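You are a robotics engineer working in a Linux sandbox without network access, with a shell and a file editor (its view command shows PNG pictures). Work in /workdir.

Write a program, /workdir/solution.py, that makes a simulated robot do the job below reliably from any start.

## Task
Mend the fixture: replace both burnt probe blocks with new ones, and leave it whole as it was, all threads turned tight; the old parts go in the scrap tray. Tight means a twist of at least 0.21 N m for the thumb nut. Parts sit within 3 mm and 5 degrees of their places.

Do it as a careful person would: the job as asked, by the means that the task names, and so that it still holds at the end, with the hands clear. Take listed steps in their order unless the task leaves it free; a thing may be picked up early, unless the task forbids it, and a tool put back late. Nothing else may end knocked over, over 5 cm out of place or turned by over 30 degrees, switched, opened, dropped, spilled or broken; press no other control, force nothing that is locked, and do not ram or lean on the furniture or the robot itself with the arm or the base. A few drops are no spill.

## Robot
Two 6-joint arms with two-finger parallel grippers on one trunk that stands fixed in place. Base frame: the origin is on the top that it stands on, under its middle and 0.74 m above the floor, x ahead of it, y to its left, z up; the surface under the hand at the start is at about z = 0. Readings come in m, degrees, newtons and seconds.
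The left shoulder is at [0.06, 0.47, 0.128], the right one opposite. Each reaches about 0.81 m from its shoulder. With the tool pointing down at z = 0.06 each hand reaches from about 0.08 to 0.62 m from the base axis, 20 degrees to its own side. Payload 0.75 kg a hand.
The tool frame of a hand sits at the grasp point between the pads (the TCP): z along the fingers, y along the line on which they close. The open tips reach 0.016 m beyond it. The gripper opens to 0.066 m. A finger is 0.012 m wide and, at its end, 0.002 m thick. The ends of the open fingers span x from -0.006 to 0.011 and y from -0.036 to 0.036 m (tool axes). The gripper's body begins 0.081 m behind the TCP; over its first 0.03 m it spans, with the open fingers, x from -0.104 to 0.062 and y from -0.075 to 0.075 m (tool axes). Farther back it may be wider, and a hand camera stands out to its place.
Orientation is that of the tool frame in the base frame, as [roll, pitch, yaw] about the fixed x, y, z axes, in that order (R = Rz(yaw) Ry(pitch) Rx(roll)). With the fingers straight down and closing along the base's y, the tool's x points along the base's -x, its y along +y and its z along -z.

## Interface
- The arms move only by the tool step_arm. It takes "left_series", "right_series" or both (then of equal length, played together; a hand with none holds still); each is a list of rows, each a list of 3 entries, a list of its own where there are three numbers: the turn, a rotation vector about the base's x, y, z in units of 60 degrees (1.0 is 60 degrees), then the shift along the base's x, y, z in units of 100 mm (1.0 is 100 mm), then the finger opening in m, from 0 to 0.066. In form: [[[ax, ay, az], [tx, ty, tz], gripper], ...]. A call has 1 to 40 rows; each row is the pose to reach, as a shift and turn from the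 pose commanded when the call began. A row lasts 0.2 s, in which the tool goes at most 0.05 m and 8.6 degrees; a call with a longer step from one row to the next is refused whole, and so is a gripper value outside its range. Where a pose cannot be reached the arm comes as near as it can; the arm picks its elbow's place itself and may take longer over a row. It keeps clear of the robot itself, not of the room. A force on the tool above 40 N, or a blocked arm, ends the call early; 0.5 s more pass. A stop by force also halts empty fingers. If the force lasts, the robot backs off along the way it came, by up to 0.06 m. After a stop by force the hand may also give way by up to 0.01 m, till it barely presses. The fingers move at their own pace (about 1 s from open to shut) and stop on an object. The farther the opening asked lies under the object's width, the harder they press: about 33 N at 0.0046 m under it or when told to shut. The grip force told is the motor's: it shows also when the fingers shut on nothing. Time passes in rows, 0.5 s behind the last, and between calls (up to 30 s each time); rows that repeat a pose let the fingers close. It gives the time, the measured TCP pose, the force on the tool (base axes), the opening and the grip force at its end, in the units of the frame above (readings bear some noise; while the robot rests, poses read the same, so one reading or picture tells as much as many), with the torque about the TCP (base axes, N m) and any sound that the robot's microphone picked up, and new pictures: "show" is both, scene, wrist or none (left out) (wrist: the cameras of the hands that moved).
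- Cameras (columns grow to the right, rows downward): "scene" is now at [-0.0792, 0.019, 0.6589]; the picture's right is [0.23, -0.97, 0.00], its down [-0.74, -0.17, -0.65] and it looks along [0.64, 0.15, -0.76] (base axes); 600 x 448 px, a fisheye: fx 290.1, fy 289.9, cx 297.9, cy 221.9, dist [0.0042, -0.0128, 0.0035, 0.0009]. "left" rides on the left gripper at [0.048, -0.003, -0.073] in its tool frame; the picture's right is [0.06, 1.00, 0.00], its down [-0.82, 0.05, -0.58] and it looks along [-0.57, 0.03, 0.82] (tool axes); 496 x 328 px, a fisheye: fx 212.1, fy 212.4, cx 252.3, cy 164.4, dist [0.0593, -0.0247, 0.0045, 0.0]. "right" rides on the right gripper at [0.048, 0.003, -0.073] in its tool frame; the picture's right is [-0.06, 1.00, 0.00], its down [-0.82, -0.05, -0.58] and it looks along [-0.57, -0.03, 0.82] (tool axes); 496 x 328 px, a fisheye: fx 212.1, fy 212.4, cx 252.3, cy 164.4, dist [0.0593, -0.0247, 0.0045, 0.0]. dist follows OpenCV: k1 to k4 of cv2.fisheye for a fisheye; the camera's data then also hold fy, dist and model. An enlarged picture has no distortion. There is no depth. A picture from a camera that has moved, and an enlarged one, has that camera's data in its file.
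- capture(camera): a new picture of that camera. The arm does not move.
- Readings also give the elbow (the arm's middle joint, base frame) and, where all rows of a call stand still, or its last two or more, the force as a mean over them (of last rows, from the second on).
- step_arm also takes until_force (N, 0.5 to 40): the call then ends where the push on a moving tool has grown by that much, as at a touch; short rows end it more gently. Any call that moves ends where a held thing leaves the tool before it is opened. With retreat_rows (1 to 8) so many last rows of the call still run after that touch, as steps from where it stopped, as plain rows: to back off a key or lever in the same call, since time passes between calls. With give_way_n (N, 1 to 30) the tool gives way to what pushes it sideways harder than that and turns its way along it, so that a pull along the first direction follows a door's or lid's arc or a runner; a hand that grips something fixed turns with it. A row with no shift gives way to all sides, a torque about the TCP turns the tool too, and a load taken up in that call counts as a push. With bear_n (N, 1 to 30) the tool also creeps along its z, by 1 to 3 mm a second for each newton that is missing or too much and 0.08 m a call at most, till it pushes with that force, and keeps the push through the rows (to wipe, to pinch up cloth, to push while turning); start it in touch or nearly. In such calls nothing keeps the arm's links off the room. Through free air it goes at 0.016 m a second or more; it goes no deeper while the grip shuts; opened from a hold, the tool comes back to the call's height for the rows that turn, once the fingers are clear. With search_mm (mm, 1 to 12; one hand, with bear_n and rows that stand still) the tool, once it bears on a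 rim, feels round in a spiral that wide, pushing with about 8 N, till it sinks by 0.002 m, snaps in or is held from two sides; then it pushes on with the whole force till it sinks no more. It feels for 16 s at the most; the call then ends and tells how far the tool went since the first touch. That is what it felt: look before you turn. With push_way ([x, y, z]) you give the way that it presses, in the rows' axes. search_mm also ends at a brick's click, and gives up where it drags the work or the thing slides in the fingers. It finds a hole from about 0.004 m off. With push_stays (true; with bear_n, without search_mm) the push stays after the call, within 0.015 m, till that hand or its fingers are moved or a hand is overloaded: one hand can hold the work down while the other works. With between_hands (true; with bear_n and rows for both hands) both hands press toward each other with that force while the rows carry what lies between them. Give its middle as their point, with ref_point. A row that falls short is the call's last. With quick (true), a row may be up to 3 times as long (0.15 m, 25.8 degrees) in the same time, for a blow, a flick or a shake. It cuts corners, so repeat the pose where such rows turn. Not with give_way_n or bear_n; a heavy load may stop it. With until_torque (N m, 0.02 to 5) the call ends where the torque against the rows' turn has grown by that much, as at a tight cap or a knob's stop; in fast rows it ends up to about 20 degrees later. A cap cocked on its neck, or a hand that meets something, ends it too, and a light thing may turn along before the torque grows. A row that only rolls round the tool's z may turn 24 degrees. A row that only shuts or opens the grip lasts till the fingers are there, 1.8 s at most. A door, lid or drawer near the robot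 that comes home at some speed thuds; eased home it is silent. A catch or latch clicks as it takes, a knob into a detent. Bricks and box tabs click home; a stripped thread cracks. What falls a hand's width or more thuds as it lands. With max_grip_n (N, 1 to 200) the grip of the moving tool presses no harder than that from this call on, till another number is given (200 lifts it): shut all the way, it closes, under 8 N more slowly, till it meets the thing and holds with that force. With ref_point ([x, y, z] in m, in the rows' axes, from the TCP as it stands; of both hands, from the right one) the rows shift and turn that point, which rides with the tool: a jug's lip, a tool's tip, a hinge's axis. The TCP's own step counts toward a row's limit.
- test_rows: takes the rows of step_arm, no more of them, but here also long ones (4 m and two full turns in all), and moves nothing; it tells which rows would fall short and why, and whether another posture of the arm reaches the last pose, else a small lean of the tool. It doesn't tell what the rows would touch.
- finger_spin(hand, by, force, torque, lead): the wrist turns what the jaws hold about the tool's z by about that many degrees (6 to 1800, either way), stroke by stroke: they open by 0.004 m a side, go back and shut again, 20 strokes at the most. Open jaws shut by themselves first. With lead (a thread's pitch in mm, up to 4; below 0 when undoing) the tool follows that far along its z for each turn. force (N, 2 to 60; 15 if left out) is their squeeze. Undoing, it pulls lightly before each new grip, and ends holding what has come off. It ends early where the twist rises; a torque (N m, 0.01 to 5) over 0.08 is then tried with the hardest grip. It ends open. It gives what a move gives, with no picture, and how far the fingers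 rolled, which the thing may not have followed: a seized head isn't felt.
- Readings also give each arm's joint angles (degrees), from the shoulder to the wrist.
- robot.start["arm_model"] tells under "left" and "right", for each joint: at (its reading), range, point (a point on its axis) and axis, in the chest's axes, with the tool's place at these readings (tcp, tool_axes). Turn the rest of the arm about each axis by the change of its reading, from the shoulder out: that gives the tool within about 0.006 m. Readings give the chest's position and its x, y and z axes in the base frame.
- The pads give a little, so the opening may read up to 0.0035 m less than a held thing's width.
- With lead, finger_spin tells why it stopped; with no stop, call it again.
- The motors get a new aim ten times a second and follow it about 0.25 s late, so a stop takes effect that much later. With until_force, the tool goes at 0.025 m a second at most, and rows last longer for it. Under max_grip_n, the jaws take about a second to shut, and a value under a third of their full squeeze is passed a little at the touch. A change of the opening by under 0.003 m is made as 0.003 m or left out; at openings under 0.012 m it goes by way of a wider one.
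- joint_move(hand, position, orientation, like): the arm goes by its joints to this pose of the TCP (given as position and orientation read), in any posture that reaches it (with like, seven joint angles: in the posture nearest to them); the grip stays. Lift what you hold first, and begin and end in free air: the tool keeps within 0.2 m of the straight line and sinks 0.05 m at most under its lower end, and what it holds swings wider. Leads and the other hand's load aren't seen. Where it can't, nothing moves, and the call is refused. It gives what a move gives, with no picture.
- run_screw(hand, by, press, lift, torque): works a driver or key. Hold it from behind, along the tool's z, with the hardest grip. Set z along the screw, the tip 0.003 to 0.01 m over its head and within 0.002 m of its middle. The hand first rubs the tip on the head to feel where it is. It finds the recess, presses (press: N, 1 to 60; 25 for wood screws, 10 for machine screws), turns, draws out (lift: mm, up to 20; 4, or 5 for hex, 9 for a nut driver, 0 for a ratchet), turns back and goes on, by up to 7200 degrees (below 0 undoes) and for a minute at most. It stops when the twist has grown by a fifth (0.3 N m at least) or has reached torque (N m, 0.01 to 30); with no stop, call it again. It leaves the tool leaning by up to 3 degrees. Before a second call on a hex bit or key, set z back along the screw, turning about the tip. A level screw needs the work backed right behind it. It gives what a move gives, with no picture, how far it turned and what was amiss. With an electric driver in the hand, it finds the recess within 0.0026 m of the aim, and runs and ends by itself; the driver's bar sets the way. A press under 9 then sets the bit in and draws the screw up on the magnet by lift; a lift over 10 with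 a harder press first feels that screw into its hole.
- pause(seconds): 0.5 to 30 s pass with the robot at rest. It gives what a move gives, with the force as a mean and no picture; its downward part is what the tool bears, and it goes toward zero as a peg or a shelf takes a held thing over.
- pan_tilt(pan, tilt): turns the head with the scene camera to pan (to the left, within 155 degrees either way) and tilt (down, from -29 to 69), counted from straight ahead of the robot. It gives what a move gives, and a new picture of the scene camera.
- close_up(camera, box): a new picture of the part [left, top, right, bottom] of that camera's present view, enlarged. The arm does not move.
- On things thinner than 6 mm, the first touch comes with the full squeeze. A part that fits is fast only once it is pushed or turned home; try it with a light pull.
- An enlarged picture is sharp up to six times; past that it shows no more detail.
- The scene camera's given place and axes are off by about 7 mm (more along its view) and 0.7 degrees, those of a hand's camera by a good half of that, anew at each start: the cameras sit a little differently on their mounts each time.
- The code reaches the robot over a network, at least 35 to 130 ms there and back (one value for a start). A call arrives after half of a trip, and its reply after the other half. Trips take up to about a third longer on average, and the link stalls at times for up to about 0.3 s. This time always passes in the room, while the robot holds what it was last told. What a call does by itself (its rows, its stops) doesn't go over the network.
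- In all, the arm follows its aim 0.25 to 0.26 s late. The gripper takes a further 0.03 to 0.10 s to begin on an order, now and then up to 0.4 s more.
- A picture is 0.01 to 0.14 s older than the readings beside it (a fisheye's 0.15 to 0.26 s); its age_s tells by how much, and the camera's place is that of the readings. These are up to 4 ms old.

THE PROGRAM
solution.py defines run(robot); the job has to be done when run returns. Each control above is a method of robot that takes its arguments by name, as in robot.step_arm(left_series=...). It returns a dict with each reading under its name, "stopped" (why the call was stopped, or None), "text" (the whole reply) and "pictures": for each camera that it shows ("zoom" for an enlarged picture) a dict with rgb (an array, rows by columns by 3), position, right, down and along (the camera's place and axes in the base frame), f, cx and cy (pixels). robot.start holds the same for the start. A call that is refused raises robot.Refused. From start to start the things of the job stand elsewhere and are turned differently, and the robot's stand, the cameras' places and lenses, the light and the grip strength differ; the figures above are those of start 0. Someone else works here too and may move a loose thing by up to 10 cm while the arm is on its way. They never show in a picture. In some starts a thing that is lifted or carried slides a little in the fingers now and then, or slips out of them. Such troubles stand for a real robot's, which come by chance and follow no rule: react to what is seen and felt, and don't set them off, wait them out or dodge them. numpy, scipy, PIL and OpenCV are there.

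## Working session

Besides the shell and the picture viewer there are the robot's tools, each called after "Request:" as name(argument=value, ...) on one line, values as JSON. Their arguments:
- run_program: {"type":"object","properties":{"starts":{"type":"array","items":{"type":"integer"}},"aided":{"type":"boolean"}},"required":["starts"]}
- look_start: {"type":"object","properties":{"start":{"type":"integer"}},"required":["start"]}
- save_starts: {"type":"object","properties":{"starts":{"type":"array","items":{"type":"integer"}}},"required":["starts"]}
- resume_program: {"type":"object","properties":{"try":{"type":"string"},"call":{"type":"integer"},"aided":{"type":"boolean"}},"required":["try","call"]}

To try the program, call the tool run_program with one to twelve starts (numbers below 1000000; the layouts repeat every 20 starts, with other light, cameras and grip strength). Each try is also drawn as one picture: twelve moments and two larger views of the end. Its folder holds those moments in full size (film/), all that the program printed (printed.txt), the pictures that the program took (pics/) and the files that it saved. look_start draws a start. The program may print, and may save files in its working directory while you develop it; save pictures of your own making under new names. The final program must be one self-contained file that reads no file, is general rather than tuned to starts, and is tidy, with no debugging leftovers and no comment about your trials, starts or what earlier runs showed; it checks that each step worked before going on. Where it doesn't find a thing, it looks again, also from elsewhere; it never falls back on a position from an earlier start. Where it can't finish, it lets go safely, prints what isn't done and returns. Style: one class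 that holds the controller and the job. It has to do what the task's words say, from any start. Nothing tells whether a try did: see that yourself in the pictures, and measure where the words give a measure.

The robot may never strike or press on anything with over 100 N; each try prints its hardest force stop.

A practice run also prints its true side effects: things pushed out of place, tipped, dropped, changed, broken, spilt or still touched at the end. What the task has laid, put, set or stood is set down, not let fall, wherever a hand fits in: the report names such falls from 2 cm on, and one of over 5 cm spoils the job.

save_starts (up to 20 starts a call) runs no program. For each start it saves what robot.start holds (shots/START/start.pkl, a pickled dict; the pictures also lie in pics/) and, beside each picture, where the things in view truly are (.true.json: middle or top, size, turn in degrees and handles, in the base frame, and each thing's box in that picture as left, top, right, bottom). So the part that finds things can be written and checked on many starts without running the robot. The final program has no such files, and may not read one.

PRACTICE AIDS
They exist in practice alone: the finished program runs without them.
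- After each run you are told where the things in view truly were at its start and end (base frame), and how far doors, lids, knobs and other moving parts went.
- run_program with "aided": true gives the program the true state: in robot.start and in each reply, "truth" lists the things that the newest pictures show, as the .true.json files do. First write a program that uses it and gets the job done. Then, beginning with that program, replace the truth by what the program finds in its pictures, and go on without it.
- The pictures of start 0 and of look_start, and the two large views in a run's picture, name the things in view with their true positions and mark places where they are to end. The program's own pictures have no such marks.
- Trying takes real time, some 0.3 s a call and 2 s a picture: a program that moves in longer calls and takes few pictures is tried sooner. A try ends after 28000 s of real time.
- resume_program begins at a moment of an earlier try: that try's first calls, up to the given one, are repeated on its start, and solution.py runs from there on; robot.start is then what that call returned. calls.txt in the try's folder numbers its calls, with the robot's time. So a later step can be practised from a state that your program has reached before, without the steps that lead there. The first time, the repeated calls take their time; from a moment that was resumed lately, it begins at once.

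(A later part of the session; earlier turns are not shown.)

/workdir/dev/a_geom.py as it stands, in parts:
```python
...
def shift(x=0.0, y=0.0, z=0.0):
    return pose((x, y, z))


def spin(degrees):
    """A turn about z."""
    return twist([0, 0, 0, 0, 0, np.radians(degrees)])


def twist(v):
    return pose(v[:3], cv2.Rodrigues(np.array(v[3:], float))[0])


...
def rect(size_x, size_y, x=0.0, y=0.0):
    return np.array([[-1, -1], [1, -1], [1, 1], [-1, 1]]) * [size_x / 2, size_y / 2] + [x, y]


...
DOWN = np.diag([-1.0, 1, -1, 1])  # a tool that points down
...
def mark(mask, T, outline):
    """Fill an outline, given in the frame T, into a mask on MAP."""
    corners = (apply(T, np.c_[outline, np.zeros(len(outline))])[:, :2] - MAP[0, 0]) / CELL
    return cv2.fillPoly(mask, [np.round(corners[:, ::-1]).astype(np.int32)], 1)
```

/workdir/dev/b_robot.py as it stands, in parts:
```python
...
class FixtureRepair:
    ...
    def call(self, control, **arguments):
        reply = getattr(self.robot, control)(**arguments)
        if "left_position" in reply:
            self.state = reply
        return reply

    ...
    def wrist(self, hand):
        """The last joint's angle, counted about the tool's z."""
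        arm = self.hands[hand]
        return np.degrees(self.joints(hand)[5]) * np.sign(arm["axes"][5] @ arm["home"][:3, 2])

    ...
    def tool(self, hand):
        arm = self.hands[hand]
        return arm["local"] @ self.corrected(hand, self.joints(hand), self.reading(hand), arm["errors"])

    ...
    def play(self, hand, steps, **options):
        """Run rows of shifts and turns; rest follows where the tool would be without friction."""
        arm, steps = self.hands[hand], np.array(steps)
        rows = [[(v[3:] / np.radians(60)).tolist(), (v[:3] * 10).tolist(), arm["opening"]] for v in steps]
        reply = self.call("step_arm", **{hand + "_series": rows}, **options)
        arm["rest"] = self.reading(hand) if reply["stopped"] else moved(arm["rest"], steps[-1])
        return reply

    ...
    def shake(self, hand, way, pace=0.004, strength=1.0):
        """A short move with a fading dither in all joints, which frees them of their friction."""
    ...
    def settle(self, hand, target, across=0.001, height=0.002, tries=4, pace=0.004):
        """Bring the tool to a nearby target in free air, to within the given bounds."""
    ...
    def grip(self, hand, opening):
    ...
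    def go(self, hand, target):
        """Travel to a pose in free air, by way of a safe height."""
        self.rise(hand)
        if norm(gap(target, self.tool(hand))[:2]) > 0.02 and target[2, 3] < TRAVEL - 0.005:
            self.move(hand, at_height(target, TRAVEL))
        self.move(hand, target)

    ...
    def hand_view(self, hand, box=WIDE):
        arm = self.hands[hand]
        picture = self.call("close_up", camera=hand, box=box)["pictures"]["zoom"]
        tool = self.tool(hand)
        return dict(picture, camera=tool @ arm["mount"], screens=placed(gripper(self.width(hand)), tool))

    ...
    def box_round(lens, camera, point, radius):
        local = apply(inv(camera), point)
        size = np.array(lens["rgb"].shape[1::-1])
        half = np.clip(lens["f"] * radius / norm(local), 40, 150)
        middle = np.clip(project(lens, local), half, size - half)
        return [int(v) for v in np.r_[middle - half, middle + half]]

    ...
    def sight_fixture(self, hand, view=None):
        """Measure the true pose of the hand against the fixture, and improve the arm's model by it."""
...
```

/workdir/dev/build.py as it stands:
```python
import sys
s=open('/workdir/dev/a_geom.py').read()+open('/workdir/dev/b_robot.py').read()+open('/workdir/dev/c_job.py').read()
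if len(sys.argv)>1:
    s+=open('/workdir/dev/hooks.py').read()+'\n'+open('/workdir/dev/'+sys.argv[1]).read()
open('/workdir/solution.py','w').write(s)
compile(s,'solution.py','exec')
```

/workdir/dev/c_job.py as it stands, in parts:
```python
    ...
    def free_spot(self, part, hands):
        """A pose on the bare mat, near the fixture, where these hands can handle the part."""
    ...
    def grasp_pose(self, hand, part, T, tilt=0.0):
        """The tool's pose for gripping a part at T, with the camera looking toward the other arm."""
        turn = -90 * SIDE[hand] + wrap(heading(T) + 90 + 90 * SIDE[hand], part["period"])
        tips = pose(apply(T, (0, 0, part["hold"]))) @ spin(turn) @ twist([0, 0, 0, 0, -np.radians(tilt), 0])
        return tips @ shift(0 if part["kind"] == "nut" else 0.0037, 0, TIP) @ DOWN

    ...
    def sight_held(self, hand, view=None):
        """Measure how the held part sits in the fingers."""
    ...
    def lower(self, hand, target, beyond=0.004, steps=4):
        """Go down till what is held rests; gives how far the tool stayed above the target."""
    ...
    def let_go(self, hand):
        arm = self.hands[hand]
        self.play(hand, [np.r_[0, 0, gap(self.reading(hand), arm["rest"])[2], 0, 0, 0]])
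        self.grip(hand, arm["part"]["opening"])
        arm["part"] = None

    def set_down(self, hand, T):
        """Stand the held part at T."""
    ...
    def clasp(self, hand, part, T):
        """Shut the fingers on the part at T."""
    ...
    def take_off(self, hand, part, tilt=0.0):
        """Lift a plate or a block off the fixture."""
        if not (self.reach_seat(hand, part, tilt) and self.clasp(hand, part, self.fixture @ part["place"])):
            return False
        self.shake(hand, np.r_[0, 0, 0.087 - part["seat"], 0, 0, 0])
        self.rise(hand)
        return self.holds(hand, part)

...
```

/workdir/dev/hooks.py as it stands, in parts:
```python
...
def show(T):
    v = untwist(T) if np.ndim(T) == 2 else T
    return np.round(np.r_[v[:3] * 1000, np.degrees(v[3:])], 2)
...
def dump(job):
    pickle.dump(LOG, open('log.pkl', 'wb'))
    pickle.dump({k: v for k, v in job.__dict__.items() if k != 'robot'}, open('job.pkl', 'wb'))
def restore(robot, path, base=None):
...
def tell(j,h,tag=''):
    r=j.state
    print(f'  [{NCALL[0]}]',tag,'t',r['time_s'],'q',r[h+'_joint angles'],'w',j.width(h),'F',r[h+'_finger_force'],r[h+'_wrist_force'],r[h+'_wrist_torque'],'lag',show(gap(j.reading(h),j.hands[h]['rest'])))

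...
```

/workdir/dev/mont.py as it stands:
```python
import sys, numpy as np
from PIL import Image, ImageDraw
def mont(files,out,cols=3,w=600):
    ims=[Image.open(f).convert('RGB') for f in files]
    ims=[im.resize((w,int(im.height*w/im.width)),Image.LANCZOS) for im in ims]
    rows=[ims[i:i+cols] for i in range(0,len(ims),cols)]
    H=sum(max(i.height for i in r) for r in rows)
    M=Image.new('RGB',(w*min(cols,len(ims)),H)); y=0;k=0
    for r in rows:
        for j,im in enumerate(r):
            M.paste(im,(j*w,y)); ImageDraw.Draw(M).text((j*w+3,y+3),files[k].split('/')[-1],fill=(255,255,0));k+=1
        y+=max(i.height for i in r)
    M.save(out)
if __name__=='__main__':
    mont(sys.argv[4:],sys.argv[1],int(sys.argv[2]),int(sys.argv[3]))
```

View /tmp/m.jpg

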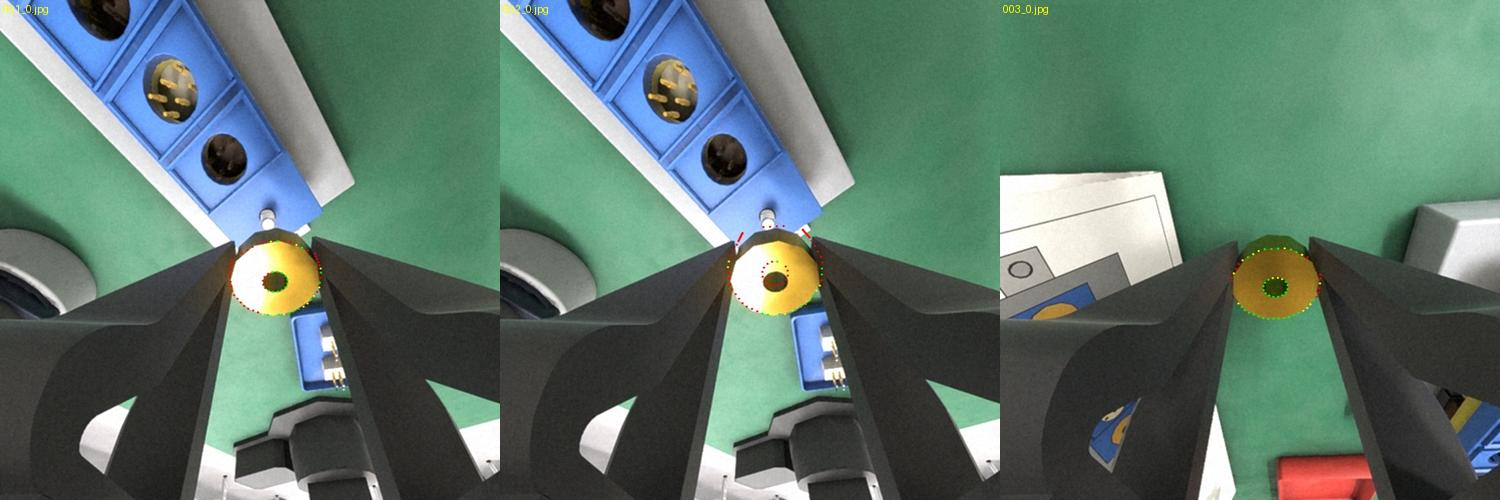

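```bash
cd /workdir && grep -v "fit#" runs/011_start17/printed.txt | head -34 | cut -c1-200; python3 - <<'E'
import pickle
L=pickle.load(open('runs/011_start17/log.pkl','rb'))
for i in range(160-83,166-83):
    c,k,r=L[i]
    print(i+84,c,{a[6:]:b for a,b in r.items() if a.startswith('right_') and 'elbow' not in a},r['time_s'])
E
python3 dev/mont.py /tmp/m.jpg 3 500 runs/011_start17/fits/012_0.jpg runs/011_start17/fits/013_0.jpg runs/011_start17/fits/019_0.jpg
```

```text
grasp [0. 0. 6. 0. 0. 0.]
spot [366. -98.   0.   0.   0.   0.]
   [94] t=189.1 settle right n=3 ok=True miss [-0.35 -0.88 -0.81 -0.3   0.15 -0.15]
   rest 0.000774411257578704
== [98] t=197.4 set_down ['right'] -> None
== [106] t=210.7 calibrate_arm ['left'] -> True
True [-1.32 -0.01 -0.73  3.43 -1.04 -0.79]
   [110] t=219.3 settle left n=2 ok=True miss [ 0.15 -0.74 -0.55 -0.07 -0.17  0.05]
   [115] t=234.0 settle left n=4 ok=True miss [-0.34  0.85 -0.76  0.16 -0.01 -0.1 ]
== [115] t=234.0 reach_seat ['left', 'nut'] -> True
   [119] t=246.3 settle left n=3 ok=True miss [ 0.5   0.35 -1.04  0.13  0.03 -0.09]
  [121] undo t 251.5 q [68.3, 19.9, 0.0, 90.8, -3.6, 71.4, 166.9] w 0.0289 F 32.9 [0.9, -5.2, 1.4] [0.09, 0.23, -0.01] lag [-0.1   0.2  -0.95  0.24  0.14 -0.54]
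  [123] undo t 259.8 q [68.3, 19.8, 0.0, 90.6, -3.6, 71.6, 166.9] w 0.027 F 33.0 [1.1, -1.9, 1.6] [0.04, 0.14, 0.01] lag [-0.2  -0.6  -1.79  0.24  0.14 -0.64]
  [125] undo t 268.0 q [68.3, 19.7, 0.0, 90.4, -3.6, 71.6, 166.6] w 0.027 F 32.8 [2.2, -7.4, 0.0] [0.18, 0.04, -0.02] lag [ 0.2  -1.8  -2.15 -0.06 -0.01 -0.84]
  [127] undo t 276.3 q [68.3, 19.6, 0.0, 90.3, -3.6, 72.2, 167.2] w 0.0287 F 33.2 [1.4, -1.8, 0.4] [-0.11, 0.13, -0.08] lag [-0.1   0.1  -2.5   0.35  0.17 -0.54]
  [129] undo t 284.4 q [68.3, 19.5, 0.0, 90.1, -3.6, 72.3, 167.0] w 0.0289 F 33.0 [0.9, 0.1, 0.3] [-0.1, 0.05, -0.04] lag [ 0.   -0.5  -2.68  0.24  0.15 -0.54]
   pull 0.005729166666666667 0.000144186010557934 0.005727684264222696
  [133] undo t 297.1 q [68.3, 19.6, 0.0, 90.1, -3.5, 72.4, 167.1] w 0.027 F 33.1 [1.3, -2.1, -0.1] [-0.08, 0.07, -0.06] lag [ 0.   -0.5  -3.83  0.34  0.16 -0.44]
   pull 0.006875000000000001 0.00034538875564793514 0.005917416403137282
  [137] undo t 309.8 q [68.4, 19.5, 0.0, 89.6, -3.6, 72.8, 167.3] w 0.027 F 32.9 [2.6, -4.3, -1.7] [-0.13, -0.1, 0.0] lag [-0.2  -2.1  -2.53  0.05  0.01 -0.24]
   pull 0.008020833333333335 0.007306678841841913 0.01631601668105437
== [139] t=315.2 unscrew ['left', 'nut'] -> True
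True
spot [196. 180.   0.   0.   0.   0.]
   [146] t=331.7 settle left n=2 ok=True miss [-0.34 -0.06 -1.92  0.35  0.09  0.03]
   rest 4.4228748465009043e-05
== [150] t=339.8 set_down ['left'] -> None
   [159] t=364.7 settle right n=4 ok=True miss [ 0.75  0.01  0.45 -0.03 -0.02 -0.13]
   [161] t=369.1 settle right n=1 ok=True miss [-0.1  -0.57 -0.68 -0.01  0.    0.15]
== [161] t=369.1 reach_seat ['right', 'nest plate'] -> True
   [163] STOPPED step_arm stopped in row 9 (right hand): the held thing left the tool; the commanded pose is now the measured one
   [163] step_arm: stopped in row 9 (right hand): the held thing left the tool; the commanded pose is now the measured one
== [165] t=377.0 take_off ['right', 'nest plate'] -> False
False
161 step_arm {'position': [0.2238, 0.0, 0.0788], 'orientation': [174.1, 2.3, -94.7], 'wrist_force': [-0.5, -0.9, -1.3], 'wrist_torque': [0.06, 0.01, -0.01], 'grip_width': 0.0657, 'finger_force': 0.0, 'joint angles': [68.2, 31.1, 0.0, 73.8, 6.6, 74.9, -18.9]} 369.1
162 step_arm {'position': [0.2238, 0.0001, 0.0792], 'orientation': [174.0, 2.3, -94.7], 'wrist_force': [-1.2, -4.1, 0.0], 'mean force': [-1.45, -3.54, -0.24], 'wrist_torque': [0.11, -0.03, -0.03], 'grip_width': 0.0534, 'finger_force': 32.4, 'joint angles': [68.2, 31.1, 0.0, 73.7, 6.6, 75.0, -18.9]} 370.6
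163 step_arm {'position': [0.2243, -0.0001, 0.1041], 'orientation': [174.2, 2.1, -94.8], 'wrist_force': [2.5, 4.8, 2.2], 'wrist_torque': [-0.19, 0.03, -0.02], 'grip_width': 0.0, 'finger_force': 26.5, 'joint angles': [68.3, 30.0, 0.0, 70.6, 6.2, 79.2, -18.2]} 373.4
164 step_arm {'position': [0.224, -0.0008, 0.1282], 'orientation': [173.8, 1.0, -94.6], 'wrist_force': [-1.0, -0.6, -3.7], 'wrist_torque': [0.17, -0.06, -0.01], 'grip_width': 0.0, 'finger_force': 26.0, 'joint angles': [68.2, 29.9, 0.0, 66.1, 6.2, 84.9, -17.8]} 375.2
165 step_arm {'position': [0.2244, -0.0003, 0.1378], 'orientation': [173.8, 1.1, -94.7], 'wrist_force': [-1.0, -0.7, -2.8], 'wrist_torque': [0.17, -0.07, -0.04], 'grip_width': 0.0, 'finger_force': 25.5, 'joint angles': [68.2, 29.9, 0.0, 64.4, 6.2, 86.7, -17.6]} 377.0Traceback (most recent call last):
  File "<stdin>", line 5, in <module>
KeyError: 'time_s'
```

View /tmp/m.jpg

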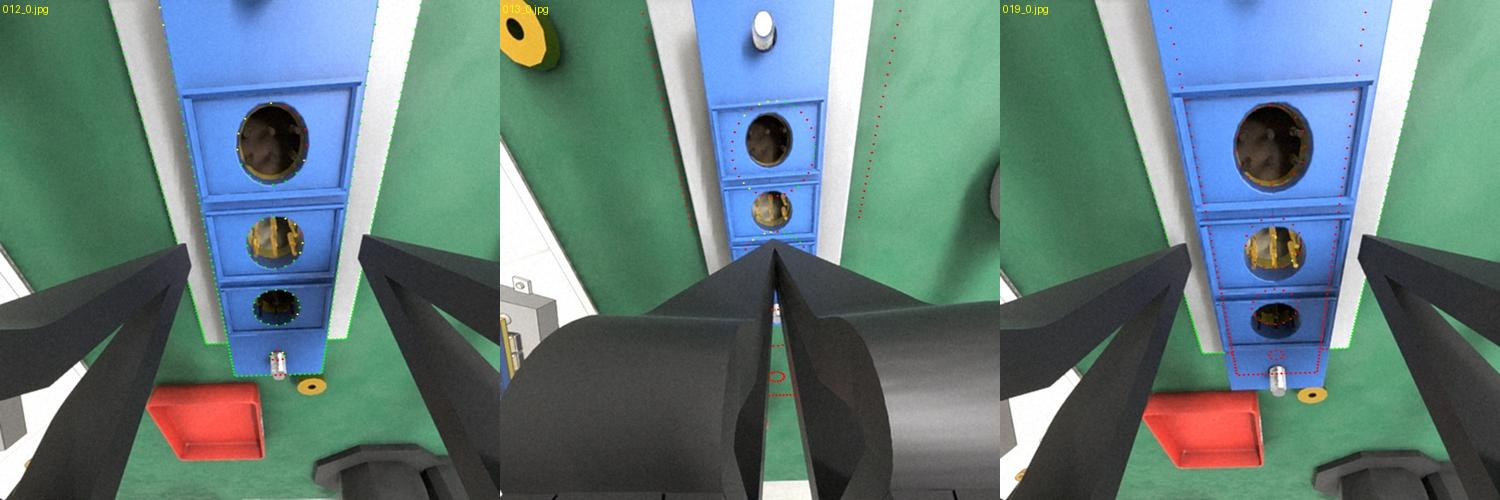

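```bash
cd /workdir && cat > dev/x5.py <<'E'
def run(robot):
    j=restore(robot,'011_start17/ck/161.pkl'); h='right'; arm=j.hands[h]
    try:
        n1,n2,nest,guide=j.parts
        T=shift(.225,.2,.07)@spin(-90)@twist([0,0,0,0,-.6,0])@DOWN
        j.go('left',T)
        def side():
            lens=j.lens['left']; cam=j.tool('left')@j.hands['left']['mount']
            j.call('close_up',camera='left',box=j.box_round(lens,cam,np.array([.225,0,.065]),.05))
        side()
        j.grip(h,0.); tell(j,h,'shut'); side(); j.hand_view(h)
        j.play(h,np.zeros((5,6))); tell(j,h,'wait')
        for i in range(10):
            r=j.play(h,[[0,0,.004,0,0,0]]); tell(j,h,'up z %.4f'%j.tool(h)[2,3])
            if i%2: side()
            if r['stopped']: break
        j.hand_view(h)
    finally: dump(j)
E
python3 dev/build.py x5.py
```

```text
(no output)
```

Request:
resume_program(try="011_start17", call=161)

```text
start 17: the program ran to its end; ended at 386 s after 23 calls; force stops 0; side effects: pf nest is still touched; picture: runs/012_start17/film.png
truly, at the start (base frame, m): probe block middle [0.194, -0.25, 0.023], turned -117.0 degrees; probe block middle [0.225, 0.0, 0.049], turned -90.0 degrees; probe block middle [0.167, -0.303, 0.023], turned -117.0 degrees; guide plate middle [0.225, 0.0, 0.053], turned -90.0 degrees; nest plate middle [0.225, 0.0, 0.063], turned -90.0 degrees; thumb nut middle [0.225, 0.07, 0.075], turned -90.0 degrees; thumb nut middle [0.225, -0.07, 0.075], turned -90.0 degrees; burnt probe block middle [0.225, 0.034, 0.049], turned -90.0 degrees; burnt probe block middle [0.225, -0.034, 0.049], turned -90.0 degrees; scrap tray inside top [0.305, 0.27, 0.004], turned -90.0 degrees; leaflet middle [0.515, 0.081, 0.133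], turned -92.0 degrees; scrap tray middle [0.305, 0.27, 0.013], turned -90.0 degrees; block tray middle [0.18, -0.277, 0.008], turned -117.0 degrees
truly, at the end (base frame, m): probe block middle [0.194, -0.25, 0.023], turned -117.0 degrees; probe block middle [0.225, 0.0, 0.049], turned -90.0 degrees; probe block middle [0.167, -0.303, 0.023], turned -117.0 degrees; guide plate middle [0.225, 0.0, 0.053], turned -90.0 degrees; nest plate middle [0.225, -0.001, 0.091], turned -90.0 degrees; thumb nut middle [0.189, 0.186, 0.008], turned -155.0 degrees; thumb nut middle [0.359, -0.094, 0.008], turned 84.0 degrees; burnt probe block middle [0.225, 0.034, 0.049], turned -90.0 degrees; burnt probe block middle [0.225, -0.034, 0.049], turned -90.0 degrees; scrap tray inside top [0.305, 0.27, 0.004], turned -90.0 degrees; scrap tray middle [0.305, 0.27, 0.013], turned -90.0 degrees; leaflet middle [0.515, 0.081, 0.133], turned -92.0 degrees; block tray middle [0.18, -0.277, 0.008], turned -117.0 degrees
  [165] shut t 375.6 q [68.2, 31.1, 0.0, 73.7, 6.6, 74.9, -18.9] w 0.0534 F 32.7 [-0.5, -0.6, -0.2] [-0.02, -0.02, 0.04] lag [ 0.3   0.4   0.8   0.1  -0.01 -0.  ]
  [168] wait t 377.5 q [68.2, 31.1, 0.0, 73.7, 6.6, 74.9, -18.9] w 0.0534 F 32.7 [0.2, 0.4, -0.9] [0.0, 0.01, -0.01] lag [ 0.4   0.4   0.8   0.1  -0.01 -0.  ]
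  [169] up z 0.0764 t 378.3 q [68.2, 31.0, 0.0, 73.6, 6.6, 75.1, -18.9] w 0.0534 F 32.8 [-1.6, -1.0, -2.9] [0.12, -0.12, -0.03] lag [ 0.1  -0.1  -2.9  -0.09  0.11  0.  ]
  [170] up z 0.0794 t 379.1 q [68.2, 31.0, 0.0, 73.1, 6.6, 75.9, -18.9] w 0.0534 F 32.2 [-1.2, -1.1, -3.6] [0.13, -0.09, -0.02] lag [-0.3  -0.2  -3.9  -0.28  0.22  0.11]
  [172] up z 0.0819 t 380.0 q [68.2, 31.0, 0.0, 72.6, 6.6, 76.5, -18.9] w 0.0534 F 32.2 [0.2, -1.0, -4.3] [0.14, -0.07, -0.01] lag [-0.6  -0.1  -5.4  -0.37  0.33  0.11]
  [173] up z 0.0851 t 380.9 q [68.2, 31.0, 0.0, 72.0, 6.6, 77.3, -18.9] w 0.0534 F 33.0 [-1.0, -1.9, -3.7] [0.16, -0.07, -0.03] lag [-0.6  -0.1  -6.2  -0.57  0.45  0.21]
  [175] up z 0.0879 t 381.8 q [68.2, 31.0, 0.0, 71.5, 6.6, 78.1, -18.8] w 0.0534 F 33.1 [-0.7, 0.6, -3.9] [0.18, -0.02, -0.02] lag [-0.6  -0.   -7.4  -0.77  0.46  0.21]
  [176] up z 0.0895 t 382.6 q [68.2, 30.9, 0.0, 71.2, 6.6, 78.5, -18.6] w 0.0534 F 32.7 [-0.1, 1.6, -4.1] [0.22, -0.02, 0.0] lag [-0.7  -0.2  -9.8  -0.86  0.57  0.12]
  [178] up z 0.0927 t 383.6 q [68.3, 30.9, 0.0, 70.7, 6.6, 79.2, -18.6] w 0.0534 F 32.9 [0.1, 1.6, -4.7] [0.16, -0.05, -0.02] lag [ -0.9   -0.1  -10.7   -0.96   0.58   0.12]
  [179] up z 0.0968 t 384.4 q [68.3, 30.9, 0.0, 69.9, 6.6, 80.1, -18.6] w 0.0534 F 32.7 [1.1, 2.2, -5.5] [0.2, -0.06, -0.01] lag [ -0.8    0.1  -10.6   -1.05   0.69   0.22]
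  [181] up z 0.0995 t 385.4 q [68.3, 30.8, 0.0, 69.5, 6.6, 80.6, -18.5] w 0.0534 F 32.6 [1.2, 2.8, -5.3] [0.2, 0.02, -0.02] lag [ -0.5    0.5  -11.9   -1.05   0.69   0.22]
  [182] up z 0.1042 t 386.2 q [68.2, 30.5, 0.0, 69.1, 6.6, 81.3, -18.4] w 0.0534 F 32.6 [0.5, 1.1, -5.0] [0.18, 0.03, 0.02] lag [ -1.    -0.7  -11.1   -1.15   0.69   0.22]
```

```bash
cd /workdir && python3 dev/mont.py /tmp/m.jpg 3 480 $(ls runs/012_start17/pics/*zoom.png | tail -9 | sed -n '1,3p;5p;8,9p')
```

```text
(no output)
```

View /tmp/m.jpg

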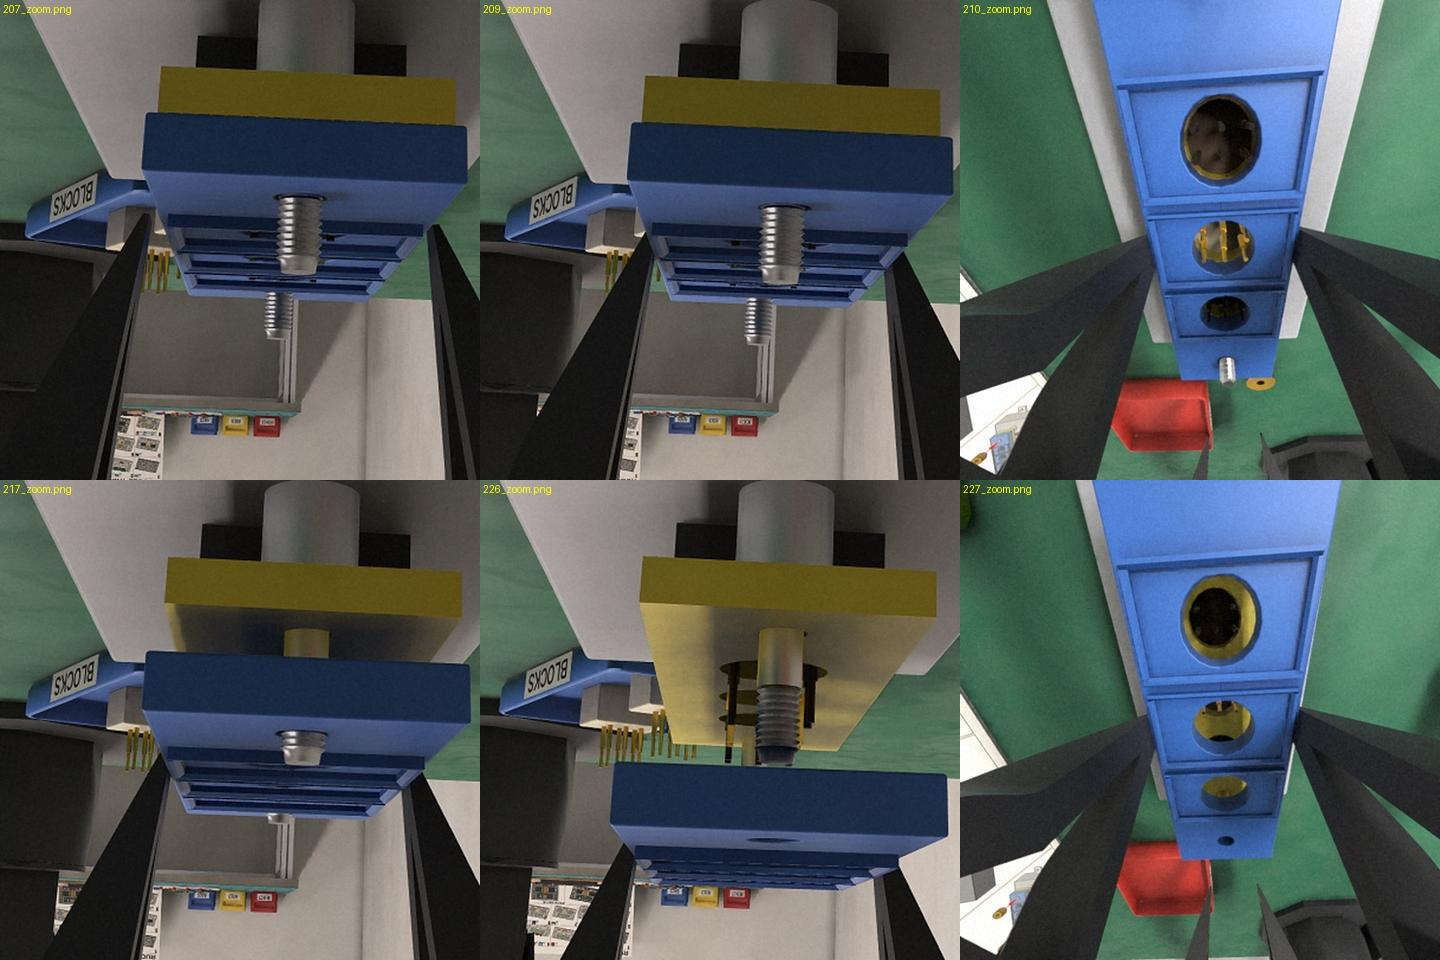

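```bash
cd /workdir && cat > dev/x5.py <<'E'
def run(robot):
    j=restore(robot,'011_start17/ck/161.pkl'); h='right'; arm=j.hands[h]
    try:
        n1,n2,nest,guide=j.parts
        P=j.fixture@nest['place']; G=j.grasp_pose(h,nest,P)
        j.play(h,np.zeros((2,6)))
        for i in range(4):
            if i: j.settle(h,G)
            if not j.clasp(h,nest,P): break
            j.sight_held(h); print('grasp',show(j.grasp_pose(h,nest,np.eye(4))@arm['grasp']))
            for dz in (.012,-.008,.008,-.008,.026 if i==3 else .008):
                ok=j.shake(h,np.r_[0,0,dz,0,0,0]); tell(j,h,'z %.4f'%j.tool(h)[2,3])
                if not ok: break
            if ok:
                j.sight_held(h); print('grasp',show(j.grasp_pose(h,nest,np.eye(4))@arm['grasp']))
                if i<3: j.lower(h,G)
            if i<3: j.let_go(h)
    finally: dump(j)
E
python3 dev/build.py x5.py
```

```text
(no output)
```

Request:
resume_program(try="011_start17", call=161)

```text
start 17: the program ran to its end; ended at 494 s after 48 calls; force stops 0; side effects: pf nest is still touched; picture: runs/013_start17/film.png
truly, at the start (base frame, m): probe block middle [0.194, -0.25, 0.023], turned -117.0 degrees; probe block middle [0.225, 0.0, 0.049], turned -90.0 degrees; probe block middle [0.167, -0.303, 0.023], turned -117.0 degrees; guide plate middle [0.225, 0.0, 0.053], turned -90.0 degrees; nest plate middle [0.225, 0.0, 0.063], turned -90.0 degrees; thumb nut middle [0.225, 0.07, 0.075], turned -90.0 degrees; thumb nut middle [0.225, -0.07, 0.075], turned -90.0 degrees; burnt probe block middle [0.225, 0.034, 0.049], turned -90.0 degrees; burnt probe block middle [0.225, -0.034, 0.049], turned -90.0 degrees; scrap tray inside top [0.305, 0.27, 0.004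], turned -90.0 degrees; leaflet middle [0.515, 0.081, 0.133], turned -92.0 degrees; scrap tray middle [0.305, 0.27, 0.013], turned -90.0 degrees; block tray middle [0.18, -0.277, 0.008], turned -117.0 degrees
truly, at the end (base frame, m): probe block middle [0.194, -0.25, 0.023], turned -117.0 degrees; probe block middle [0.225, 0.0, 0.049], turned -90.0 degrees; probe block middle [0.167, -0.303, 0.023], turned -117.0 degrees; guide plate middle [0.225, 0.0, 0.053], turned -90.0 degrees; nest plate middle [0.227, -0.001, 0.092], turned -90.0 degrees; thumb nut middle [0.189, 0.186, 0.008], turned -155.0 degrees; thumb nut middle [0.359, -0.094, 0.008], turned 84.0 degrees; burnt probe block middle [0.225, 0.034, 0.049], turned -90.0 degrees; burnt probe block middle [0.225, -0.034, 0.049], turned -90.0 degrees; scrap tray inside top [0.305, 0.27, 0.004], turned -90.0 degrees; leaflet middle [0.515, 0.081, 0.133], turned -92.0 degrees; scrap tray middle [0.305, 0.27, 0.013], turned -90.0 degrees; block tray middle [0.18, -0.277, 0.008], turned -117.0 degrees
, -3.2] [0.19, -0.04, -0.03] lag [ 0.2  -0.4  -2.2  -0.2   0.02  0.2 ]
   [184] fit#4 sight_held share 0.91 d [ 0.01  0.08 -0.03 -0.08 -0.11  0.01]
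grasp [ 0.08  0.54 -0.21  0.14 -0.13 -0.13]
   [189] t=441.9 settle right n=2 ok=True miss [ 0.11  0.29 -1.3   0.03 -0.01 -0.15]
   [191] fit#5 sight_held share 0.88 d [ 0.08 -0.68  0.13  0.04 -0.06  0.07]
grasp [ 0.08 -0.86  1.24  0.01 -0.04  0.23]
  [192] z 0.0844 t 447.4 q [68.3, 30.9, 0.0, 72.2, 6.6, 76.8, -18.6] w 0.0534 F 32.6 [1.1, 3.8, -0.8] [0.0, -0.04, -0.02] lag [-0.9   0.2  -2.2  -0.18  0.22  0.31]
  [193] z 0.0792 t 451.0 q [68.3, 31.0, 0.0, 73.2, 6.7, 75.5, -18.9] w 0.0534 F 32.5 [-0.2, -1.8, -2.6] [0.15, 0.0, -0.02] lag [-0.7  -0.1   0.6   0.01  0.1   0.3 ]
  [194] z 0.0862 t 454.6 q [68.3, 30.7, 0.0, 72.2, 6.6, 76.9, -18.7] w 0.0534 F 32.6 [1.2, 4.0, -0.7] [-0.16, 0.01, 0.02] lag [-0.9  -0.2  -0.4  -0.09  0.11  0.4 ]
  [195] z 0.0817 t 458.3 q [68.4, 30.7, 0.0, 73.1, 6.4, 75.6, -18.7] w 0.0534 F 32.8 [0.4, 1.8, -0.1] [-0.12, 0.02, -0.01] lag [-0.7   0.    3.    0.19 -0.12  0.3 ]
  [196] z 0.0844 t 461.9 q [68.3, 30.9, 0.0, 72.3, 6.5, 76.6, -18.6] w 0.0534 F 32.1 [2.4, 3.5, -1.4] [-0.05, 0.01, -0.02] lag [-0.7   0.4  -2.2  -0.09  0.11  0.3 ]
   [197] fit#6 sight_held share 0.90 d [-0.   -0.22  0.13 -2.67  0.07 -0.05]
grasp [ 0.08 -1.08  1.37 -2.66  0.02  0.18]
   [201] t=472.1 settle right n=1 ok=True miss [ 0.68  0.22 -0.34  0.11 -0.21  0.03]
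   [203] fit#7 sight_held share 0.88 d [ 0.05 -0.15  0.14  0.08 -0.04  0.06]
grasp [ 0.05 -0.71  0.2  -0.02  0.07 -0.08]
  [204] z 0.0858 t 477.6 q [68.3, 30.8, 0.0, 72.2, 6.5, 76.9, -18.9] w 0.0534 F 33.0 [2.0, 3.1, -1.2] [-0.09, -0.01, 0.04] lag [-1.2  -0.1  -1.8  -0.27  0.32  0.31]
  [205] z 0.0817 t 481.3 q [68.3, 30.8, 0.0, 73.0, 6.7, 75.7, -19.0] w 0.0534 F 32.4 [-0.8, -2.4, -1.9] [0.16, -0.05, -0.01] lag [-1.5   0.5   2.2   0.12  0.29  0.31]
  [206] z 0.0852 t 485.0 q [68.3, 30.8, 0.0, 72.3, 6.5, 76.6, -18.8] w 0.0534 F 33.3 [-0.1, -1.9, -4.2] [0.15, -0.09, -0.01] lag [-1.2   0.3  -2.3  -0.18  0.22  0.31]
  [207] z 0.0800 t 488.8 q [68.3, 30.9, 0.0, 73.2, 6.6, 75.5, -18.8] w 0.0534 F 32.6 [1.1, 4.2, -1.7] [-0.18, -0.03, 0.02] lag [-1.3   0.3   0.5   0.02  0.3   0.11]
  [208] z 0.1053 t 493.4 q [68.2, 30.0, 0.0, 69.8, 6.2, 80.0, -18.5] w 0.0534 F 32.9 [-0.9, -3.9, -3.2] [0.15, -0.02, -0.01] lag [ 0.2  -0.2  -0.3  -0.29  0.12  0.3 ]
   [209] fit#8 sight_held share 0.93 d [ 0.02 -0.39  0.14 -2.68  0.07  0.03]
grasp [ 0.07 -1.11  0.34 -2.7   0.15 -0.05]
```

```bash
cd /workdir && cut -c1-200 runs/013_start17/printed.txt | grep -v "fit#" | sed 's/q \[[^]]*\]//' | head -30
```

```text
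grasp [ 0.07  0.44  0.37  0.08 -0.13 -0.07]
  [165] z 0.0866 t 375.6  w 0.0534 F 33.0 [-2.4, -5.4, -2.1] [0.17, -0.05, -0.06] lag [-0.7   0.2  -0.8  -0.19  0.12  0.  ]
  [166] z 0.0858 t 379.2  w 0.0534 F 32.8 [0.2, -2.6, 3.1] [-0.1, 0.09, 0.02] lag [ 0.4   0.7   6.3   0.67 -0.36 -0.01]
  [167] z 0.0869 t 382.9  w 0.0534 F 32.7 [-1.9, -1.6, -2.5] [0.11, -0.02, 0.02] lag [-0.1   0.4  -0.5  -0.09  0.11  0.1 ]
  [168] z 0.0855 t 386.5  w 0.0534 F 32.8 [-2.4, -6.0, 2.4] [0.14, -0.07, 0.0] lag [ 0.3   0.5   6.1   0.68 -0.26 -0.01]
  [169] z 0.0871 t 390.1  w 0.0534 F 33.4 [0.0, -0.4, -1.8] [0.01, 0.05, 0.02] lag [ 0.1   0.5  -0.2  -0.09  0.11  0.  ]
grasp [ 0.08  0.43  0.52  0.03 -0.05 -0.04]
   [176] t=407.6 settle right n=3 ok=True miss [ 0.03 -0.34  0.11 -0.2  -0.11  0.09]
grasp [ 0.07  0.46 -0.19  0.22 -0.02 -0.14]
  [179] z 0.0853 t 413.3  w 0.0534 F 32.9 [0.4, 1.4, -1.9] [-0.09, 0.01, 0.01] lag [-0.6  -0.3  -2.9  -0.29  0.12  0.2 ]
  [180] z 0.0778 t 416.9  w 0.0534 F 32.7 [-0.1, 1.5, -1.6] [-0.1, -0.02, 0.03] lag [-0.2  -0.6  -2.3  -0.19  0.12  0.1 ]
  [181] z 0.0848 t 420.5  w 0.0534 F 32.9 [1.8, 7.0, -1.3] [-0.14, 0.02, 0.02] lag [-0.3   0.   -3.4  -0.29  0.12  0.3 ]
  [182] z 0.0792 t 424.1  w 0.0534 F 32.9 [-1.3, -1.3, -3.5] [0.12, -0.08, -0.03] lag [-0.2  -0.8  -0.9  -0.1   0.01  0.2 ]
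  [183] z 0.0860 t 427.8  w 0.0534 F 32.6 [0.6, -1.0, -3.2] [0.19, -0.04, -0.03] lag [ 0.2  -0.4  -2.2  -0.2   0.02  0.2 ]
grasp [ 0.08  0.54 -0.21  0.14 -0.13 -0.13]
   [189] t=441.9 settle right n=2 ok=True miss [ 0.11  0.29 -1.3   0.03 -0.01 -0.15]
grasp [ 0.08 -0.86  1.24  0.01 -0.04  0.23]
  [192] z 0.0844 t 447.4  w 0.0534 F 32.6 [1.1, 3.8, -0.8] [0.0, -0.04, -0.02] lag [-0.9   0.2  -2.2  -0.18  0.22  0.31]
  [193] z 0.0792 t 451.0  w 0.0534 F 32.5 [-0.2, -1.8, -2.6] [0.15, 0.0, -0.02] lag [-0.7  -0.1   0.6   0.01  0.1   0.3 ]
  [194] z 0.0862 t 454.6  w 0.0534 F 32.6 [1.2, 4.0, -0.7] [-0.16, 0.01, 0.02] lag [-0.9  -0.2  -0.4  -0.09  0.11  0.4 ]
  [195] z 0.0817 t 458.3  w 0.0534 F 32.8 [0.4, 1.8, -0.1] [-0.12, 0.02, -0.01] lag [-0.7   0.    3.    0.19 -0.12  0.3 ]
  [196] z 0.0844 t 461.9  w 0.0534 F 32.1 [2.4, 3.5, -1.4] [-0.05, 0.01, -0.02] lag [-0.7   0.4  -2.2  -0.09  0.11  0.3 ]
grasp [ 0.08 -1.08  1.37 -2.66  0.02  0.18]
   [201] t=472.1 settle right n=1 ok=True miss [ 0.68  0.22 -0.34  0.11 -0.21  0.03]
grasp [ 0.05 -0.71  0.2  -0.02  0.07 -0.08]
  [204] z 0.0858 t 477.6  w 0.0534 F 33.0 [2.0, 3.1, -1.2] [-0.09, -0.01, 0.04] lag [-1.2  -0.1  -1.8  -0.27  0.32  0.31]
  [205] z 0.0817 t 481.3  w 0.0534 F 32.4 [-0.8, -2.4, -1.9] [0.16, -0.05, -0.01] lag [-1.5   0.5   2.2   0.12  0.29  0.31]
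  [206] z 0.0852 t 485.0  w 0.0534 F 33.3 [-0.1, -1.9, -4.2] [0.15, -0.09, -0.01] lag [-1.2   0.3  -2.3  -0.18  0.22  0.31]
  [207] z 0.0800 t 488.8  w 0.0534 F 32.6 [1.1, 4.2, -1.7] [-0.18, -0.03, 0.02] lag [-1.3   0.3   0.5   0.02  0.3   0.11]
  [208] z 0.1053 t 493.4  w 0.0534 F 32.9 [-0.9, -3.9, -3.2] [0.15, -0.02, -0.01] lag [ 0.2  -0.2  -0.3  -0.29  0.12  0.3 ]
```

```bash
cd /workdir
python3 - <<'E'
s=open('/workdir/dev/c_job.py').read()
s=s.replace('''        self.shake(hand, np.r_[0, 0, 0.087 - part["seat"], 0, 0, 0])
''','''        self.play(hand, np.outer(np.arange(1, 17) / 16, [0, 0, 0.097 - part["seat"], 0, 0, 0]))
        tell(self, hand, "lifted")
''')
open('/workdir/dev/c_job.py','w').write(s)
E
cat > dev/x4.py <<'E'
def savemap(j,name,spots=()):
    im=np.dstack([j.tall*200,j.mat*120,j.mat*0]).astype(np.uint8)
    for p in j.parts:
        if p['pose'] is not None: im[mark(np.zeros_like(j.mat),p['pose'],rect(*p['size'][:2]))>0]=255
    cv2.imwrite(name,im[::-1,::-1,::-1])
def run(robot):
    j=restore(robot,'013_start17/job.pkl'); h='right'; arm=j.hands[h]
    try:
        n1,n2,nest,guide=j.parts
        for p in (nest,guide):
            if p is guide: print(j.take_off(h,p)); j.sight_held(h)
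            S=j.free_spot(p,[h]); print('spot',show(S)); j.set_down(h,S); j.hand_view(h)
        savemap(j,'map.png')
        for x,y,z,t in ((0,-.07,.13,90),(0,-.03,.095,90),(-.05,0,.11,0),(0,.03,.1,90)):
            j.go(h,j.fixture@shift(x,y,z)@spin(t)@DOWN); j.sight_fixture(h)
    finally: dump(j)
E
python3 dev/build.py x4.py
```

```text
(no output)
```

Request:
resume_program(try="013_start17", call=209)

```text
start 17: the program ran to its end; ended at 593 s after 51 calls; force stops 0; side effects: none; picture: runs/014_start17/film.png
truly, at the start (base frame, m): probe block middle [0.194, -0.25, 0.023], turned -117.0 degrees; probe block middle [0.225, 0.0, 0.049], turned -90.0 degrees; probe block middle [0.167, -0.303, 0.023], turned -117.0 degrees; guide plate middle [0.225, 0.0, 0.053], turned -90.0 degrees; nest plate middle [0.225, 0.0, 0.063], turned -90.0 degrees; thumb nut middle [0.225, 0.07, 0.075], turned -90.0 degrees; thumb nut middle [0.225, -0.07, 0.075], turned -90.0 degrees; burnt probe block middle [0.225, 0.034, 0.049], turned -90.0 degrees; burnt probe block middle [0.225, -0.034, 0.049], turned -90.0 degrees; scrap tray inside top [0.305, 0.27, 0.004], turned -90.0 degrees; leaflet middle [0.515, 0.081, 0.133], turned -92.0 degrees; scrap tray middle [0.305, 0.27, 0.013], turned -90.0 degrees; block tray middle [0.18, -0.277, 0.008], turned -117.0 degrees
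truly, at the end (base frame, m): probe block middle [0.194, -0.25, 0.023], turned -117.0 degrees; probe block middle [0.225, 0.0, 0.049], turned -90.0 degrees; probe block middle [0.167, -0.303, 0.023], turned -117.0 degrees; guide plate middle [0.329, -0.237, 0.004], turned -91.0 degrees; nest plate middle [0.074, -0.184, 0.006], turned -91.0 degrees; thumb nut middle [0.189, 0.186, 0.008], turned -155.0 degrees; thumb nut middle [0.359, -0.094, 0.008], turned 84.0 degrees; burnt probe block middle [0.225, 0.034, 0.049], turned -90.0 degrees; burnt probe block middle [0.225, -0.034, 0.049], turned -90.0 degrees; scrap tray inside top [0.305, 0.27, 0.004], turned -90.0 degrees; scrap tray middle [0.305, 0.27, 0.013], turned -90.0 degrees; leaflet middle [0.515, 0.081, 0.133], turned -92.0 degrees; block tray middle [0.18, -0.277, 0.008], turned -117.0 degrees
spot [  82. -188.    0.    0.    0.    0.]
   [214] fit#1 sight_held share 0.90 d [ 0.03  1.31 -0.43  3.73 -0.02 -0.1 ]
   [216] t=509.2 settle right n=2 ok=True miss [ 0.3  -0.61 -0.86 -0.12 -0.11  0.03]
   rest 0.0007021344134764546
== [220] t=517.2 set_down ['right'] -> None
   [224] fit#2 sight_fixture share 0.98 d [-0.06 -0.22 -0.13  0.02  0.39  0.05]
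   [227] t=532.1 settle right n=3 ok=True miss [ 0.61 -0.07  0.38  0.08 -0.11 -0.17]
   [228] fit#3 sight_fixture share 0.97 d [-0.19  0.24  0.19  0.02  0.08 -0.04]
   [231] t=543.2 settle right n=3 ok=True miss [ 0.03 -0.58 -1.   -0.12  0.07 -0.03]
== [231] t=543.2 reach_seat ['right', 'guide plate'] -> True
  [233] lifted t 548.6 q [68.1, 30.8, 0.0, 68.7, 7.0, 81.4, -18.5] w 0.0492 F 33.2 [0.8, 1.6, -5.0] [0.18, -0.02, -0.05] lag [ -1.     0.7  -10.7   -0.85   0.57   0.32]
== [234] t=550.4 take_off ['right', 'guide plate'] -> True
True
   [235] fit#4 sight_held share 0.98 d [ 0.17 -0.49  0.86 -0.41 -0.26  0.13]
spot [ 338. -240.    0.    0.    0.    0.]
   [238] fit#5 sight_held share 1.00 d [-0.03  0.02 -0.09  0.07 -0.11 -0.03]
   [240] t=562.4 settle right n=2 ok=True miss [-0.15 -0.82 -0.2   0.01  0.18  0.01]
   rest 0.001286843361278718
== [244] t=570.4 set_down ['right'] -> None
   [247] fit#6 sight_fixture share 0.97 d [ 0.24  0.03 -0.24 -0.05 -0.24 -0.03]
   [250] fit#7 sight_fixture share 0.95 d [-0.39 -0.39 -0.28  0.01 -0.15  0.06]
   [255] fit#8 sight_fixture share 0.99 d [ 1.15  0.12  1.01 -0.08 -0.32 -0.01]
   [260] fit#9 sight_fixture share 0.99 d [-0.73 -0.2  -0.91 -0.    0.05 -0.02]
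```

```bash
cd /workdir && python3 dev/mont.py /tmp/m.jpg 3 520 $(ls runs/014_start17/pics/*zoom.png | tail -4) runs/014_start17/fits/005_0.jpg runs/014_start17/map.png
```

```text
(no output)
```

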